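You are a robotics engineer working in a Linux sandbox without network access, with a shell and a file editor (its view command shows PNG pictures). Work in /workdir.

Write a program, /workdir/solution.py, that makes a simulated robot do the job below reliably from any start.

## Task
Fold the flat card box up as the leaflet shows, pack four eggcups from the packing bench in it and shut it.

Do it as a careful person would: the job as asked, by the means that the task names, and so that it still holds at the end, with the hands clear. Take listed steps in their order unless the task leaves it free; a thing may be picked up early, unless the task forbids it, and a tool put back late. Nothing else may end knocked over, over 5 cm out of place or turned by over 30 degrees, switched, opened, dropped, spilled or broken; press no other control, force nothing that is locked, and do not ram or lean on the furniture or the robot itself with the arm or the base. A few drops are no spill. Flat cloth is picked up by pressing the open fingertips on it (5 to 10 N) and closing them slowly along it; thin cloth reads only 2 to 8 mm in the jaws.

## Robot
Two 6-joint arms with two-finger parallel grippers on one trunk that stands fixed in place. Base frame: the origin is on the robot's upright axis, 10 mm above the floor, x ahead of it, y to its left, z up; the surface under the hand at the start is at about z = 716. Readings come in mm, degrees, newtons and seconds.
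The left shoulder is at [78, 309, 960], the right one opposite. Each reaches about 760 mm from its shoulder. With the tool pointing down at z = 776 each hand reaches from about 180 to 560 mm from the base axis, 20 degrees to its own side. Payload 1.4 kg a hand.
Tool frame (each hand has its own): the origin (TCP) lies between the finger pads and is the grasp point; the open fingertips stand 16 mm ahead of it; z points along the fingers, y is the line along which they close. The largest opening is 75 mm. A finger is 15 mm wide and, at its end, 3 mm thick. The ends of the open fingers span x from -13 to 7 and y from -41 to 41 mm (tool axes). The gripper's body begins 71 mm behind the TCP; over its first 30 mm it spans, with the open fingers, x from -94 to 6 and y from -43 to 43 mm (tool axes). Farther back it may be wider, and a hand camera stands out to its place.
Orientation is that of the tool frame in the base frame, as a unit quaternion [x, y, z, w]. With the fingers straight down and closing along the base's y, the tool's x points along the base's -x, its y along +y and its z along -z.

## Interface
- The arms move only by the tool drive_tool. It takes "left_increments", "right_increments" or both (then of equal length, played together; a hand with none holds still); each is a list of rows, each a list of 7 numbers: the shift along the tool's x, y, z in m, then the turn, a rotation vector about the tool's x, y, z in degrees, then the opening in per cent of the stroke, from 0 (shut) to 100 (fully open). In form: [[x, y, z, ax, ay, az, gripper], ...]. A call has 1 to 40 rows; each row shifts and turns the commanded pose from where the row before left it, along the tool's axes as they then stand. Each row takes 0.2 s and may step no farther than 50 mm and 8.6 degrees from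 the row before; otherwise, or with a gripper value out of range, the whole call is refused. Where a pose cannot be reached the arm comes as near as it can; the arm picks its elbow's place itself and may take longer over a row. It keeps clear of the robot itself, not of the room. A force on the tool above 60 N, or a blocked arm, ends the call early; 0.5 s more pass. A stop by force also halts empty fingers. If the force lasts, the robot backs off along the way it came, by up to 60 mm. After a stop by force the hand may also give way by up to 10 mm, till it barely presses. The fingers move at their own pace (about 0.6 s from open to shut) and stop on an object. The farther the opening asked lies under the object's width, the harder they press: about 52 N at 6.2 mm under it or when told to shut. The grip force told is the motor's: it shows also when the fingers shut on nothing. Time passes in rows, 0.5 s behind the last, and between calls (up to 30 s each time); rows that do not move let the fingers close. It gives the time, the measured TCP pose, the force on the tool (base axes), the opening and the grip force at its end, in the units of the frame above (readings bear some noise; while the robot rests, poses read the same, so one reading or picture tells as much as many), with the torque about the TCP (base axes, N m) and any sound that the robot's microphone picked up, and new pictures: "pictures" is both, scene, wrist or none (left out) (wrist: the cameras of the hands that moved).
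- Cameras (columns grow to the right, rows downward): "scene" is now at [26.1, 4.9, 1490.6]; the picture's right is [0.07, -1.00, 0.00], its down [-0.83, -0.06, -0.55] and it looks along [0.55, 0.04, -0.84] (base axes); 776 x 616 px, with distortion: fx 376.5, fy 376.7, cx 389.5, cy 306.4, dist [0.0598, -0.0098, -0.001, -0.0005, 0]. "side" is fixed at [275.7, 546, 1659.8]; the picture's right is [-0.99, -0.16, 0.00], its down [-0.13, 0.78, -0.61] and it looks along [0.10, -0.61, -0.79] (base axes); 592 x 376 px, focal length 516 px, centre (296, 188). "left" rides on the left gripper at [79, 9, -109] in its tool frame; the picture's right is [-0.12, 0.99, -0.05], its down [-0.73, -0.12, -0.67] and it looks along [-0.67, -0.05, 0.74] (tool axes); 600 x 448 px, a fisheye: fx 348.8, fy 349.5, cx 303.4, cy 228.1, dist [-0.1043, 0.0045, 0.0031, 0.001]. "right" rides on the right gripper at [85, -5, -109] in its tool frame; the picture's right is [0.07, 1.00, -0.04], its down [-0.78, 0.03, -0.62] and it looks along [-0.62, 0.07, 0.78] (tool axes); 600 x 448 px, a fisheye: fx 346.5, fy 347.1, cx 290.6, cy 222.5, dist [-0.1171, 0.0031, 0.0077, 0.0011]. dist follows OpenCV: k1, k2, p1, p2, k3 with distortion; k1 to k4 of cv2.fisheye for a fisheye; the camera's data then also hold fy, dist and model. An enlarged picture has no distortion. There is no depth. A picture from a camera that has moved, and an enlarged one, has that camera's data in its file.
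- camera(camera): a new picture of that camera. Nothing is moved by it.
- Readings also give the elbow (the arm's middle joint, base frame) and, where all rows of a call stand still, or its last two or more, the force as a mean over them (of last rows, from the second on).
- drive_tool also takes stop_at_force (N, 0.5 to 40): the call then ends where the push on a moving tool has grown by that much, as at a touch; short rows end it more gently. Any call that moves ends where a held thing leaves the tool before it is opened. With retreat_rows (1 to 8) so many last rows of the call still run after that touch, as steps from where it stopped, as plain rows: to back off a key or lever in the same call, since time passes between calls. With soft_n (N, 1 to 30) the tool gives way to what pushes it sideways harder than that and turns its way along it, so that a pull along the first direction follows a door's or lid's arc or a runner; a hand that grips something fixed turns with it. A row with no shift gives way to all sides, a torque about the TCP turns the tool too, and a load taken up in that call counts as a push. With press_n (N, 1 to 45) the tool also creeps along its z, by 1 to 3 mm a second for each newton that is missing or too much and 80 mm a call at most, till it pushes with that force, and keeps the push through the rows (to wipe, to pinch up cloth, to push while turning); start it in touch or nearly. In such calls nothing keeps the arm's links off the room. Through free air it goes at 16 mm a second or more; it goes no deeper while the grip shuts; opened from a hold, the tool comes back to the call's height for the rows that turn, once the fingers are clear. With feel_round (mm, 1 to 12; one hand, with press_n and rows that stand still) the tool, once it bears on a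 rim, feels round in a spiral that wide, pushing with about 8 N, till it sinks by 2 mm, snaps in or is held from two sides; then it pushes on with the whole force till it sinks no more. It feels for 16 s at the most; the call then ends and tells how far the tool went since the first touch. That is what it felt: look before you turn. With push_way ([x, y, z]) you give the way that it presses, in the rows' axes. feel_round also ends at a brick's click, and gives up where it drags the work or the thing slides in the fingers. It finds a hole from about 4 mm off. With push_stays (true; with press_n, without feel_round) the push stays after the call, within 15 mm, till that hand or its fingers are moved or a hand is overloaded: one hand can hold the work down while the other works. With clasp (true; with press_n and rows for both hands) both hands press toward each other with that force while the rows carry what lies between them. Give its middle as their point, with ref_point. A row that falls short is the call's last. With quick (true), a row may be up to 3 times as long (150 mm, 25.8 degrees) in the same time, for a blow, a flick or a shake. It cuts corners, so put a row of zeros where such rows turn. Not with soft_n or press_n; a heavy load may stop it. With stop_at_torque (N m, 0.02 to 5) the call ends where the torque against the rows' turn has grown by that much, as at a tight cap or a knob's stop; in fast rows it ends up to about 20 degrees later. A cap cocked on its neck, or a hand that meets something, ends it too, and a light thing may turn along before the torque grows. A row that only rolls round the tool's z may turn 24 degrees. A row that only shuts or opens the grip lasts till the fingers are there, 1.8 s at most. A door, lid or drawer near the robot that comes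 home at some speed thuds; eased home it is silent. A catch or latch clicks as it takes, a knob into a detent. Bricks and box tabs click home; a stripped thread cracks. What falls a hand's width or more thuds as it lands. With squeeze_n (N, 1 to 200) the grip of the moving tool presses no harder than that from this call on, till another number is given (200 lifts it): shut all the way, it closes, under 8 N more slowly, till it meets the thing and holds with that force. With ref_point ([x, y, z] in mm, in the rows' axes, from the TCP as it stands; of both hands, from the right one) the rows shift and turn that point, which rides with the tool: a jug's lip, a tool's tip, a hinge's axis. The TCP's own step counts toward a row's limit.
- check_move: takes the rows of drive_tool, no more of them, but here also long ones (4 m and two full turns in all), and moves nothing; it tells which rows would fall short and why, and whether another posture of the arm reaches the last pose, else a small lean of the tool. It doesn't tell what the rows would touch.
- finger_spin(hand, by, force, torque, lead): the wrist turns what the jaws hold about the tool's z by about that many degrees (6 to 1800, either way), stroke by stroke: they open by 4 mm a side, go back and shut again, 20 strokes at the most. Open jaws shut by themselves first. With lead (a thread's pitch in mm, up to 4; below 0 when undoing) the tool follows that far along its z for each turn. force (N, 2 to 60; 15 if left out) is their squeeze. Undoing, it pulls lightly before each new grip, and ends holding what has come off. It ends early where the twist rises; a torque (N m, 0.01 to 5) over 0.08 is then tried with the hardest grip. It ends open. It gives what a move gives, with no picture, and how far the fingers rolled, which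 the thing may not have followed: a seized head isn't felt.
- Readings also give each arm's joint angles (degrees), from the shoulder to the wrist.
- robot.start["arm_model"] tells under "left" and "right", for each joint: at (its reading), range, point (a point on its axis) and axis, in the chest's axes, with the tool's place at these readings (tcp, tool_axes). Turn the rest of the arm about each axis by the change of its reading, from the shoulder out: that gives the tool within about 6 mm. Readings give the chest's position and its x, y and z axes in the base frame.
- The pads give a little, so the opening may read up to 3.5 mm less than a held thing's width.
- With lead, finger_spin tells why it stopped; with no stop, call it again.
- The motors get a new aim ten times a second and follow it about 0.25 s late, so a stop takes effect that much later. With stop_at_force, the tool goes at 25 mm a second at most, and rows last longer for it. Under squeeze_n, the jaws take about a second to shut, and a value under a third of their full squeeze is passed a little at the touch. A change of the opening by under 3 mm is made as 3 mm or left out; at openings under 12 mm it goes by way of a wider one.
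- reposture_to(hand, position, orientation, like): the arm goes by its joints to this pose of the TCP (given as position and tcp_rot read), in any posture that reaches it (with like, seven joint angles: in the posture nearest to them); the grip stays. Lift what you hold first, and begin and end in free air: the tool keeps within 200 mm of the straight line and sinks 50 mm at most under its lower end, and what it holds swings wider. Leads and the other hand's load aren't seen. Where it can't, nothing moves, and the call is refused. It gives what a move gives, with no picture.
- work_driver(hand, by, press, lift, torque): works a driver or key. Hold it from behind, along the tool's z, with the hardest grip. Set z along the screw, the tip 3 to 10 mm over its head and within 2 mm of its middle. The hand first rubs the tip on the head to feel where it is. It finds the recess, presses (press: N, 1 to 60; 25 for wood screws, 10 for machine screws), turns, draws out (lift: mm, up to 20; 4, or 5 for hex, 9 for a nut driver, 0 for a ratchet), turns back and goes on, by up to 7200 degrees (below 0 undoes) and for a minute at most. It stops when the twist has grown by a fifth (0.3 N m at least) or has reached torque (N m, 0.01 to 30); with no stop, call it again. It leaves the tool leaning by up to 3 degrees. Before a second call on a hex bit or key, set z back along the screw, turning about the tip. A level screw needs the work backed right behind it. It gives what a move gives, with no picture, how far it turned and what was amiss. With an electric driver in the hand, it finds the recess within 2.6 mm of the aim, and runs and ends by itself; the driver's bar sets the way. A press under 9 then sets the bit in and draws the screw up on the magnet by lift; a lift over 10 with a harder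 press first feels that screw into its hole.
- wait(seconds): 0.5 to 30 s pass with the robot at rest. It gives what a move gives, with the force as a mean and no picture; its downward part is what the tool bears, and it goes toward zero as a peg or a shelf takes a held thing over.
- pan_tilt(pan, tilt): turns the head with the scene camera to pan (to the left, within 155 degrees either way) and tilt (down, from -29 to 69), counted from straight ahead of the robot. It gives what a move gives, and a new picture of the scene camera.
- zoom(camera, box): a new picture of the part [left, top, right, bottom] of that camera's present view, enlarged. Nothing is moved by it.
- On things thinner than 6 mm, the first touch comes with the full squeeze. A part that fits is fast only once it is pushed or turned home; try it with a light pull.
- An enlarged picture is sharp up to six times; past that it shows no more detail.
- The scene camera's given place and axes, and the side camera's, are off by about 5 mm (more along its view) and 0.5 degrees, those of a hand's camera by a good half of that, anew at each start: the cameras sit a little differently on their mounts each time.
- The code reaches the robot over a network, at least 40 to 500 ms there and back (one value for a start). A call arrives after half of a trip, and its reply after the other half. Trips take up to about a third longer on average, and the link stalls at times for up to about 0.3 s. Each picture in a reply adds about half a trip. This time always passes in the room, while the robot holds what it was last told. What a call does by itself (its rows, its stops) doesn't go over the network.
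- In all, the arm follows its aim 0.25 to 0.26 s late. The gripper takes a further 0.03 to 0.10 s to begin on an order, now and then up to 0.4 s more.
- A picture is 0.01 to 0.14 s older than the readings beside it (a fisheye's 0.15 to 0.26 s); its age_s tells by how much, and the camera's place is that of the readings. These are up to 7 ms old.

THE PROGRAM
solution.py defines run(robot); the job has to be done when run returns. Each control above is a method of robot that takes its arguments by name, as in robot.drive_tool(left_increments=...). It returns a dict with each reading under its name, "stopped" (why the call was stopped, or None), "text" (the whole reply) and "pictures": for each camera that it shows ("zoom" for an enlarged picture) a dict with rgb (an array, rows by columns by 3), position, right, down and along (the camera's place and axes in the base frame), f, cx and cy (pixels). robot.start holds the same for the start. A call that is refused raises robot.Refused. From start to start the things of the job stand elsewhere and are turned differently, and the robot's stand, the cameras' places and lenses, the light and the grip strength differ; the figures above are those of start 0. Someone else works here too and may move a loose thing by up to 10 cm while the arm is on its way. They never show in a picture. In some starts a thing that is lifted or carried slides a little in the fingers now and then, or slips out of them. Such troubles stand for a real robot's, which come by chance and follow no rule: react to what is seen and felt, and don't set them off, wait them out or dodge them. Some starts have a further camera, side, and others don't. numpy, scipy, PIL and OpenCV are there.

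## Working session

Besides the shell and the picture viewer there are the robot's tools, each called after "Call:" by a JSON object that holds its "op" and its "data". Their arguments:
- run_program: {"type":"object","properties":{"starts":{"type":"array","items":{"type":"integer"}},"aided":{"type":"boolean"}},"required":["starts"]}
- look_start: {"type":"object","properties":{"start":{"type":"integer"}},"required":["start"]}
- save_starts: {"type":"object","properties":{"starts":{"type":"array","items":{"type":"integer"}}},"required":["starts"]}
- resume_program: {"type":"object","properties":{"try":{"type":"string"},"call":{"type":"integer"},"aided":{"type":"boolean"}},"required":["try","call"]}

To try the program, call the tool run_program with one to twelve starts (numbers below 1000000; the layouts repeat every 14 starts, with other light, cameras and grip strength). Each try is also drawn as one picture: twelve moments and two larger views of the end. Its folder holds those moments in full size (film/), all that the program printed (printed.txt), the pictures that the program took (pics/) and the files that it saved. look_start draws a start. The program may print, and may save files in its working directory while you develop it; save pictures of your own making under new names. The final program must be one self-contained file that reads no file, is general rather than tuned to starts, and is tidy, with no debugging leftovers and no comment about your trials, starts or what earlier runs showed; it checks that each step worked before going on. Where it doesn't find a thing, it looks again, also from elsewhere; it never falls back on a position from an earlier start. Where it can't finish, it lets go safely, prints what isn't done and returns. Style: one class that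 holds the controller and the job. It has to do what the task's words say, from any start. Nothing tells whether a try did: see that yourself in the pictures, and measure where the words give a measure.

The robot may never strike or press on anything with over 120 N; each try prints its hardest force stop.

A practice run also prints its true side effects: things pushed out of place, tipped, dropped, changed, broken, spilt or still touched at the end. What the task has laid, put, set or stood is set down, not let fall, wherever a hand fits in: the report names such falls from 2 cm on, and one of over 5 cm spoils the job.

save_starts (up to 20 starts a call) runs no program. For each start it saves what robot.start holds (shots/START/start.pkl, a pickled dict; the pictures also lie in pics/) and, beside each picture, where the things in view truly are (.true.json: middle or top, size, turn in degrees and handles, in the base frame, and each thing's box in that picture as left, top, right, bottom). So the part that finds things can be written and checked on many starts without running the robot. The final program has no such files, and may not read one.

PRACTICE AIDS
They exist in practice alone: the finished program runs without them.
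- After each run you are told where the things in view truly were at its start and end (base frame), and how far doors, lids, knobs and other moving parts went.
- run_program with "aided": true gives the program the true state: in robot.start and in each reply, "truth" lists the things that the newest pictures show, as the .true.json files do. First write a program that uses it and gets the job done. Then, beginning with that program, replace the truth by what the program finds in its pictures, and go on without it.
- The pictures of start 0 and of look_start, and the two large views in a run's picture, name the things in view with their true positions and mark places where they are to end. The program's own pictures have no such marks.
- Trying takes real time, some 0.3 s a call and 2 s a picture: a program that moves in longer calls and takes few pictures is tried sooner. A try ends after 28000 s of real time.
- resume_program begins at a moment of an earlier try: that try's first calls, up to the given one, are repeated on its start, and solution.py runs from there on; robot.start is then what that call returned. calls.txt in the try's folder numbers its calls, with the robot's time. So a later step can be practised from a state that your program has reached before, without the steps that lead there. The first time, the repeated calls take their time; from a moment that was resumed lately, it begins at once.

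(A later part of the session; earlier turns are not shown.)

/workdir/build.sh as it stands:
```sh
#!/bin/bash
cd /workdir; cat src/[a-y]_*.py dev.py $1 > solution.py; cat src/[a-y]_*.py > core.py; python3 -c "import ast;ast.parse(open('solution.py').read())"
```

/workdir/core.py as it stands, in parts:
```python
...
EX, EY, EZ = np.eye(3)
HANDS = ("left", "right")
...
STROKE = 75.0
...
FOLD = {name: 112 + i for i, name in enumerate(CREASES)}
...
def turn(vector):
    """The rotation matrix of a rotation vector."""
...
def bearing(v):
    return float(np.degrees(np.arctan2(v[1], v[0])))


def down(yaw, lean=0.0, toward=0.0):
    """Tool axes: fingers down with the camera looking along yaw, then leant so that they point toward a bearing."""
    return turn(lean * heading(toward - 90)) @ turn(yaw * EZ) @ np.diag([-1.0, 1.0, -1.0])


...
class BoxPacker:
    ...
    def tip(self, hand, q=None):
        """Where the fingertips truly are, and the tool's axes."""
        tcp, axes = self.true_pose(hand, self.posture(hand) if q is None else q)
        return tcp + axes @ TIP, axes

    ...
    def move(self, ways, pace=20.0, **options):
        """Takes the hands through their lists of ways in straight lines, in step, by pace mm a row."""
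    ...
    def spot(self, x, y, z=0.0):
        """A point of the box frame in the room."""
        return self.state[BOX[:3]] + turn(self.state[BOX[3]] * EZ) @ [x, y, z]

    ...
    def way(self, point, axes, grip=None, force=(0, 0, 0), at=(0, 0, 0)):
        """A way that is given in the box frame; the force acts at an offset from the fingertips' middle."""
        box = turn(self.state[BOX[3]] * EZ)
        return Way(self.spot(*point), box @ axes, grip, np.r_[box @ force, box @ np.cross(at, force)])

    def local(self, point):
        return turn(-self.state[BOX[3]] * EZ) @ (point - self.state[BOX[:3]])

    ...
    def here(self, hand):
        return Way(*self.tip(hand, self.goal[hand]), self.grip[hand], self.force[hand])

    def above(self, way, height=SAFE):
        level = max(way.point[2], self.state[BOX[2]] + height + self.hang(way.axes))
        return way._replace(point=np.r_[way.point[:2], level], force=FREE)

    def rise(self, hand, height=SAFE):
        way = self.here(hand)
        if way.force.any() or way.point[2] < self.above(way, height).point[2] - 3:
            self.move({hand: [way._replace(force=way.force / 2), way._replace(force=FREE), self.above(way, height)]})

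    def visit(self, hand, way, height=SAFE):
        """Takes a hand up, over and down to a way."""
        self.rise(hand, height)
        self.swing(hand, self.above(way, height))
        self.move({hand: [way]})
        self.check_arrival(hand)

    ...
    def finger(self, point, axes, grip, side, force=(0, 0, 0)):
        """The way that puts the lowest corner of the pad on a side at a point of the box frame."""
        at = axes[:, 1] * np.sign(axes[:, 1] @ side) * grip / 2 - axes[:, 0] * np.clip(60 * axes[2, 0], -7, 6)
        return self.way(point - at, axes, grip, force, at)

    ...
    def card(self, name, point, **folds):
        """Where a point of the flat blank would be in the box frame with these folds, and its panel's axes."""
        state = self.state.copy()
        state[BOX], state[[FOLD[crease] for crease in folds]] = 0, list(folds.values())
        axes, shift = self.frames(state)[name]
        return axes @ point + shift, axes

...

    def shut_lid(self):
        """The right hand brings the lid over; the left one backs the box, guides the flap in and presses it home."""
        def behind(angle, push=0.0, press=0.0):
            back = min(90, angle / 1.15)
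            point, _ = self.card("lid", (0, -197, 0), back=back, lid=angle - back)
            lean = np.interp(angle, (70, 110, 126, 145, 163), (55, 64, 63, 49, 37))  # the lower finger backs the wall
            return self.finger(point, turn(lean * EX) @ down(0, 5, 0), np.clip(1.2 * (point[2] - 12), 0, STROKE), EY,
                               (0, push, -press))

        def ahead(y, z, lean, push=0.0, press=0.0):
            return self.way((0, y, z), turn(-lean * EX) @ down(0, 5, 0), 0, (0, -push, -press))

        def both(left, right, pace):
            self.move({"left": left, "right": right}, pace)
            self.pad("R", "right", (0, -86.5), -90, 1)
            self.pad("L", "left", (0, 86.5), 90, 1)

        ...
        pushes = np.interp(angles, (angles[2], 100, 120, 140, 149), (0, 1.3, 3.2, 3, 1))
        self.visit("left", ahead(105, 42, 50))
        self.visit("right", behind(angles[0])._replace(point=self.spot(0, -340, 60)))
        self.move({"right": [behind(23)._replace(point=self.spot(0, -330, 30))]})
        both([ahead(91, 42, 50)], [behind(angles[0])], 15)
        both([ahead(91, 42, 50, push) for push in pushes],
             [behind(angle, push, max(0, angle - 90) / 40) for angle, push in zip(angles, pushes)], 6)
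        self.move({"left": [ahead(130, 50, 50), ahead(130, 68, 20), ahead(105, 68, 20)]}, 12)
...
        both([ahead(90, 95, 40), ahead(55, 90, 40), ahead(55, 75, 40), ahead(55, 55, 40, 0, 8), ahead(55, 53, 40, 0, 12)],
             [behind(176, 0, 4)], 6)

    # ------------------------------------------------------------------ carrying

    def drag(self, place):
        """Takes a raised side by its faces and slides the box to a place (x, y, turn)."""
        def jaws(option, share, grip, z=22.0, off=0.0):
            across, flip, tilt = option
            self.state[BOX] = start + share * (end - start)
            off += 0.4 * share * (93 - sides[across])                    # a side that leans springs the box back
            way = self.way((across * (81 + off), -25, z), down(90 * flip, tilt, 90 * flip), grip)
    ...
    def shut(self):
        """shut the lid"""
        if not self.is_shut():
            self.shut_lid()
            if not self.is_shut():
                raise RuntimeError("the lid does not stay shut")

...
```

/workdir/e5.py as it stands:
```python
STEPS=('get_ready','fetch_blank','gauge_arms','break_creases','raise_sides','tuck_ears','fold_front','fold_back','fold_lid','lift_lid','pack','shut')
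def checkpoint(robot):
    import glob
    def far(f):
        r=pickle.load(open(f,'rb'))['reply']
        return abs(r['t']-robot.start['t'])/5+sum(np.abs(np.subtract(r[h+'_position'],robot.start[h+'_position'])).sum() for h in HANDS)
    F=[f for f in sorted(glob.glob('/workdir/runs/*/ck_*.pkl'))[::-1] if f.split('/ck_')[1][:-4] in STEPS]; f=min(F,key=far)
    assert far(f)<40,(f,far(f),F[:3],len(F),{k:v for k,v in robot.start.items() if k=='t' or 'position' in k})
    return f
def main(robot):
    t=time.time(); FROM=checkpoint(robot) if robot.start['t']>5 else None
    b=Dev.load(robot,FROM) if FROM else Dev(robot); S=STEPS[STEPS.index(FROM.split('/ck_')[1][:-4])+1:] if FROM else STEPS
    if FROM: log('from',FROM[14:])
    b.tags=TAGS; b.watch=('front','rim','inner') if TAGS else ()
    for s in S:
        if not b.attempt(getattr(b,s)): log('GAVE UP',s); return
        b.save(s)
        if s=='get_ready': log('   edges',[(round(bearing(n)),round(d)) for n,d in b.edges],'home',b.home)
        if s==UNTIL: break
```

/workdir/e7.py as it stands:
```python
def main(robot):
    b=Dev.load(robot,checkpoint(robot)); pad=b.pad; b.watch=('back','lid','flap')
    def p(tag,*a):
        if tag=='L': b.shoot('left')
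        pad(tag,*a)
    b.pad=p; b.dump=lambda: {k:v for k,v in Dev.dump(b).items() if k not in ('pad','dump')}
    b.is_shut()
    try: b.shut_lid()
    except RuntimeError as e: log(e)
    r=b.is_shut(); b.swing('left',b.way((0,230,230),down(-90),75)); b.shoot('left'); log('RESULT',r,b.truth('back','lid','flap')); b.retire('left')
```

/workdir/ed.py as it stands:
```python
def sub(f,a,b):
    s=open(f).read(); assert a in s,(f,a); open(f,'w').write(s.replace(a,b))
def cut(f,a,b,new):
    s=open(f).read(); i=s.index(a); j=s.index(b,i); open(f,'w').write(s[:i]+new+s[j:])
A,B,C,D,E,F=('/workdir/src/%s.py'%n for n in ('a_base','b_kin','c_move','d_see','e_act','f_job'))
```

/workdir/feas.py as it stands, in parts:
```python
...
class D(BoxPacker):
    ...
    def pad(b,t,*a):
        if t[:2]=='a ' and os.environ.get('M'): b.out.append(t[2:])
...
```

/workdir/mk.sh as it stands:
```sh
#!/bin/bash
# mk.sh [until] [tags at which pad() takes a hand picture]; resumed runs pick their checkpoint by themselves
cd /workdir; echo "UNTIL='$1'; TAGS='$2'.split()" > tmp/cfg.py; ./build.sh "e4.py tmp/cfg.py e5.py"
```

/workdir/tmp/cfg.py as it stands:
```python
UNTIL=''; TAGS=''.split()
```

View /workdir/tmp/a.png

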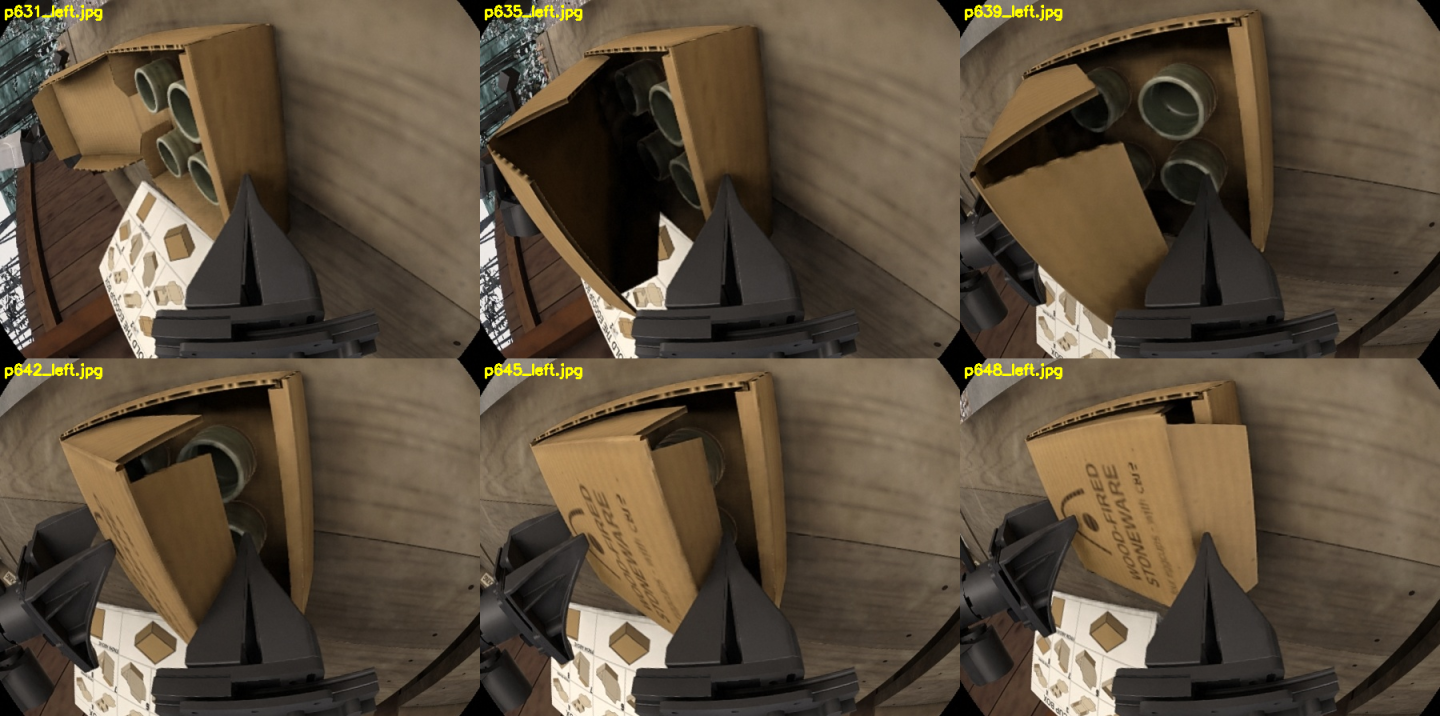

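```bash
cd /workdir && cat > tmp/p.py <<'E'
from ed import *
cut(E,'''        both([ahead(90, 68, 20, 2)''','''        both([ahead(90, 95, 40)''','''        both([ahead(90, 68, 20, 2), ahead(71, 68, 20, 3.2)], [behind(149, 2, 2), behind(149, 3, 3)], 4)
        both([ahead(71, 67, 20, 3.2), ahead(71, 66, 20, 3.2, -1)], [behind(156, 3, 7), behind(163, 3, 12)], 2)
        both([ahead(y, 65, 20, 3, -2) for y in (72, 73, 74, 75, 75)],
             [behind(angle, 2.5, press) for angle, press in ((167, 16), (171, 20), (175, 23), (176, 26), (176, 26))], 2)
        both([ahead(78, 66, 20, 1, -1), ahead(92, 72, 25), ahead(92, 78, 25)], [behind(176, 0, 18)] * 2 + [behind(176, 0, 6)], 3)
''')
E
./py tmp/p.py; sed -i "s/; snap(b,at=(0,20,60),half=190)//" e7.py; ./build.sh "e4.py tmp/cfg.py e5.py e7.py"
```

```text
(no output)
```

Call:
{"op": "resume_program", "data": {"try": "076_start146", "call": 623, "aided": true}}

```text
start 146: the program ran to its end; ended at 1639 s after 29 calls; force stops 0; side effects: none; picture: runs/080_start146/film.png
truly, at the start (base frame, mm): flat card box middle [439.0, -276.0, 720.0], turned -158.0 degrees; eggcup middle [508.0, -35.0, 735.0], turned 118.0 degrees; flat card box inside top [439.0, -278.0, 722.0], turned -158.0 degrees; eggcup middle [390.0, 91.0, 735.0], turned 72.0 degrees; eggcup middle [507.0, 83.0, 735.0], turned -160.0 degrees; eggcup middle [368.0, -44.0, 735.0], turned -20.0 degrees; flat card box right front ear middle [297.0, -213.0, 720.0], turned to -0.0 degrees (shut 90.0, open 0.0); flat card box front wall middle [396.0, -172.0, 720.0], turned to -0.0 degrees (shut 90.0, open 0.0); flat card box wall top middle [385.0, -146.0, 720.0], turned to -0.0 degrees (shut 90.0, open 0.0); flat card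 box inner wall middle [374.0, -119.0, 720.0], turned to -0.0 degrees (shut 90.0, open 0.0); flat card box right side middle [339.0, -317.0, 720.0], turned to -0.0 degrees (shut 90.0, open 0.0); paperweight middle [355.0, 709.0, 765.0], turned -6.0 degrees; flat card box left front ear middle [495.0, -131.0, 720.0], turned to -0.0 degrees (shut 90.0, open 0.0); flat card box left side middle [538.0, -235.0, 720.0], turned to -0.0 degrees (shut 90.0, open 0.0); folded green t-shirt middle [309.0, 727.0, 748.0]; folded green t-shirt middle [315.0, 721.0, 728.0]
truly, at the end (base frame, mm): flat card box middle [393.0, 9.0, 720.0], turned 179.0 degrees; eggcup middle [427.0, 37.0, 738.0], turned -172.0 degrees; flat card box inside top [393.0, 8.0, 722.0], turned 179.0 degrees; eggcup middle [358.0, -31.0, 738.0], turned -134.0 degrees; eggcup middle [433.0, -33.0, 738.0], turned 103.0 degrees; eggcup middle [366.0, 38.0, 738.0], turned 38.0 degrees; paperweight middle [355.0, 709.0, 765.0], turned -6.0 degrees; folded green t-shirt middle [309.0, 727.0, 748.0]; folded green t-shirt middle [315.0, 721.0, 728.0]
truly, parts that move: flat card box right front ear turns from 90 (shut) to 0 (open) degrees: -0 at the start, -0 to 89.6 on the way, 89.6 at the end; flat card box front wall turns from 90 (shut) to 0 (open) degrees: -0 at the start, -0 to 89.5 on the way, 89.4 at the end; flat card box wall top turns from 90 (shut) to 0 (open) degrees: -0 at the start, -0 to 86.2 on the way, 86 at the end; flat card box inner wall turns from 90 (shut) to 0 (open) degrees: -0 at the start, -0 to 93.2 on the way, 93.1 at the end; flat card box right side turns from 90 (shut) to 0 (open) degrees: -0 at the start, -0 to 89.5 on the way, 89.5 at the end; flat card box left front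 ear turns from 90 (shut) to 0 (open) degrees: -0 at the start, -0 to -0 on the way, -0 at the end; flat card box left side turns from 90 (shut) to 0 (open) degrees: -0 at the start, -0 to 89.5 on the way, 89.5 at the end; flat card box lid flap turns from 90 (shut) to 0 (open) degrees: 60.1 at the start, -55.5 to 115.4 on the way, -2.6 at the end
```

```bash
cd /workdir && grep -E " [RL] u|RESULT|>>|lid \(" runs/080*/log.txt | tr -s ' ' | cut -c1-150 | tail -16
```

```text
 . 632 R u -5.1 v -4 z 34.1 Fu 0.8 Fv 0.0 Fz -2.1 g 74.9 1 T[392 2 720 -1 t0] back=90.5 lid=54.4 flap=60.0
 . 633 L u 3.6 v 8 z 38.9 Fu 0.1 Fv 0.0 Fz 0.9 g 0.0 41 T[392 2 720 -1 t0] back=90.5 lid=54.4 flap=60.0
 . 635 R u -6.8 v -4 z 36.8 Fu -1.5 Fv 0.2 Fz -4.4 g 74.9 0 T[392 5 720 -1 t0] back=90.5 lid=49.9 flap=94.6
 . 636 L u -18.9 v 4 z 65.9 Fu -2.5 Fv -0.0 Fz 0.4 g 0.0 41 T[392 6 720 -1 t0] back=90.5 lid=49.9 flap=94.8
 . 637 R u -7.4 v -3 z 31.9 Fu -1.4 Fv 0.1 Fz -12.4 g 71.4 2 T[392 6 720 -1 t0] back=90.5 lid=67.4 flap=115.4
 . 638 L u -17.6 v 5 z 62.6 Fu -1.9 Fv 0.4 Fz 3.9 g 0.0 42 T[392 6 720 -1 t0] back=90.5 lid=67.4 flap=115.4
 . 639 R u -13.2 v -5 z 30.4 Fu -4.3 Fv 0.3 Fz -30.2 g 60.2 28 T[392 12 720 -1 t0] back=85.9 lid=77.3 flap=111.7
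 . 640 L u -10.4 v 6 z 55.9 Fu -1.6 Fv 0.7 Fz 7.3 g 0.0 41 T[392 12 720 -1 t0] back=85.9 lid=77.3 flap=111.7
 . 641 R u -13.9 v -2 z 23.7 Fu -0.3 Fv 0.3 Fz -6.0 g 56.3 6 T[392 11 720 0 t0] back=89.3 lid=87.7 flap=30.5
 . 642 L u 8.6 v 5 z 76.6 Fu -0.9 Fv 0.0 Fz -1.2 g 0.0 42 T[392 11 720 0 t0] back=89.3 lid=87.7 flap=30.5
 . 643 R u -13.5 v -3 z 21.9 Fu 0.7 Fv 0.2 Fz -1.4 g 55.2 1 T[392 12 720 0 t0] back=87.8 lid=93.6 flap=-55.3
 . 644 L u -28.3 v 6 z 52.5 Fu -1.3 Fv -0.7 Fz -12.4 g 0.0 41 T[392 12 720 0 t0] back=87.8 lid=93.7 flap=-55.3
 lid (33, 4, 60) 0 251 [33. 4. 60.]
 lid (45, 22, 60) 0 257 [45. 22. 60.]
 lid (50, 45, 60) 97 199 [50.4 45.7 60.8]
RESULT False T[393 9 720 -1 t0] back=87.5? lid=55.9 flap=-2.6
```

```bash
cd /workdir && ./py - <<'E'
import cv2,glob,numpy as np
F=sorted(glob.glob('runs/080*/p*_left.jpg'))[3:5]
cv2.imwrite('tmp/a.png',np.hstack([cv2.resize(np.uint8(255*(cv2.imread(f)[20:448,40:460]/255)**0.6),None,fx=1.5,fy=1.5,interpolation=cv2.INTER_CUBIC) for f in F]))
E
```

```text
(no output)
```

View /workdir/tmp/a.png

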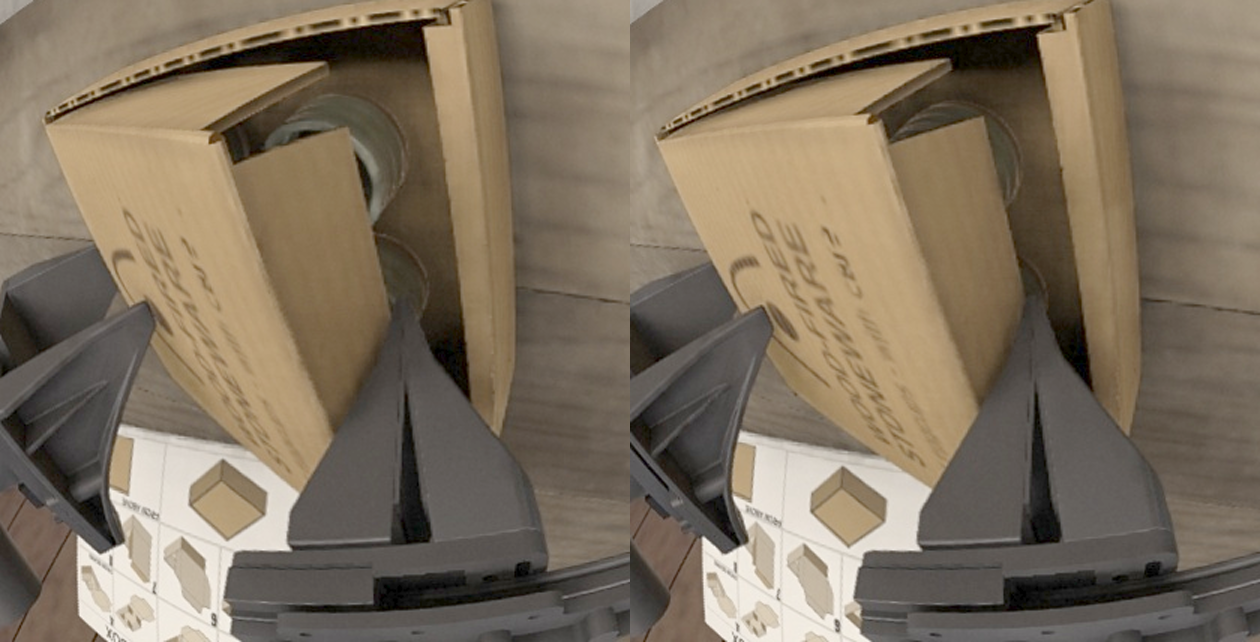

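```bash
cd /workdir; cat > tmp/p.py <<'E'
from ed import *
cut(E,'''    def shut_lid''','''    # ------------------------------------------------------------------ carrying''','''    def straddle(self, first, second, force):
        """The way that puts the fingertips at two points of the box's middle plane."""
        _, y, z = span = np.subtract(second, first)
        return self.way(first + span / 2, turn(bearing((y, z)) * EX) @ down(0, 5, 0), np.linalg.norm(span), force)

    def bring_lid(self):
        """The right hand brings the lid over while the left one backs the front wall."""
        def behind(angle, push=0.0, press=0.0):
            back = min(90, angle / 1.15)
            point, _ = self.card("lid", (0, -197, 0), back=back, lid=angle - back)
            lean = np.interp(angle, (70, 110, 126, 149), (55, 64, 63, 46))  # the lower finger backs the wall
            return self.finger(point, turn(lean * EX) @ down(0, 5, 0), np.clip(1.2 * (point[2] - 12), 0, STROKE), EY,
                               (0, push, -press))

        def ahead(y, push=0.0):
            return self.way((0, y, 42), turn(-50 * EX) @ down(0, 5, 0), 0, (0, -push, 0))

        angles = np.linspace(np.clip(self.state[FOLD["back"]] + self.state[FOLD["lid"]], 30, 80) - 12, 149, 25)
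        pushes = np.interp(angles, (angles[2], 100, 120, 140, 149), (0, 1.3, 3.2, 3, 1))
        self.visit("left", ahead(105))
        self.visit("right", behind(angles[0])._replace(point=self.spot(0, -340, 60)))
        self.move({"right": [behind(23)._replace(point=self.spot(0, -330, 30))]})
        self.move({"left": [ahead(91)], "right": [behind(angles[0])]}, 15)
        self.move({"left": [ahead(91, push) for push in pushes],
                   "right": [behind(angle, push, max(0, angle - 90) / 40) for angle, push in zip(angles, pushes)]}, 6)
        self.pad("R", "right", (0, -86.5), -90, 1)
        self.pad("L", "left", (0, 86.5), 90, 1)
        self.move({"left": [ahead(135)]}, 12)

    def tuck_flap(self):
        """One left finger takes the lid down, the other bends the flap into the box; the right hand backs the wall."""
        def jaws(rise, flap, push=0.0, press=1.0, lever=29):
            folds = dict(back=90, lid=90 - rise, flap=flap)
            return self.straddle(self.card("lid", (0, -264, 0), **folds)[0],
                                 self.card("flap", (0, -299 - lever, 0), **folds)[0], turn(rise * EX) @ (0, -push, -press))

        def both(steps, pace):
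            wall = [self.straddle((0, -89, 44), (0, -42, 84), (0, 1 + step[2], -1)) for step in steps]
            self.move({"left": [jaws(*step) for step in steps], "right": wall}, pace)
            self.pad("R", "right", (0, -86.5), -90, 1)
            self.pad("L", "left", (0, 86.5), 90, 1)

        self.rise("left", 150)
        self.move({"left": [self.above(jaws(35, 25), 165), jaws(35, 25), jaws(28, 20)]}, 12)
        both([(24, 20, 0), (21, 20, 0), (21, 35, 0)], 4)
        push = 3.5
        both([(21, flap, np.interp(flap, (50, 75), (0, push))) for flap in range(45, 116, 5)], 4)
        for _ in range(4):
            left, right = (self.local(self.tip(hand)[0])[1] - self.local(self.here(hand).point)[1] for hand in HANDS)
            if left - right < 3:
                break
            push += 0.1 * min(left - right, 10)
            both([(21, 115, push)] * 2, 4)
        both([(rise, 115, push) for rise in (18, 15, 13, 11)], 3)
        both([(11, 100, push / 2, 2, 21), (10, 70, 1, 3, 20), (9, 20, 0, 3, 22)], 3)
        both([(4, -10, 0, 4), (0, -20, 0, 7), (-1, -20, 0, 10), (-1, -20, -1, 10)], 3)

''')
sub(F,'''            self.shut_lid()
''','''            self.bring_lid()
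            self.tuck_flap()
''')
sub('e7.py','b.shut_lid()','b.bring_lid(); b.tuck_flap()')
E
./py tmp/p.py; ./mk.sh; ./py feas.py 398,-5,0 435,-15,0 | sed 's/[a-z_]*:AIM[-0-9]* *//g'; ./build.sh "e4.py tmp/cfg.py e5.py e7.py"
```

```text
398.0 -5.0 0.0 prise:-1t FAIL shut left 
435.0 -15.0 0.0 FAIL shut left 
```

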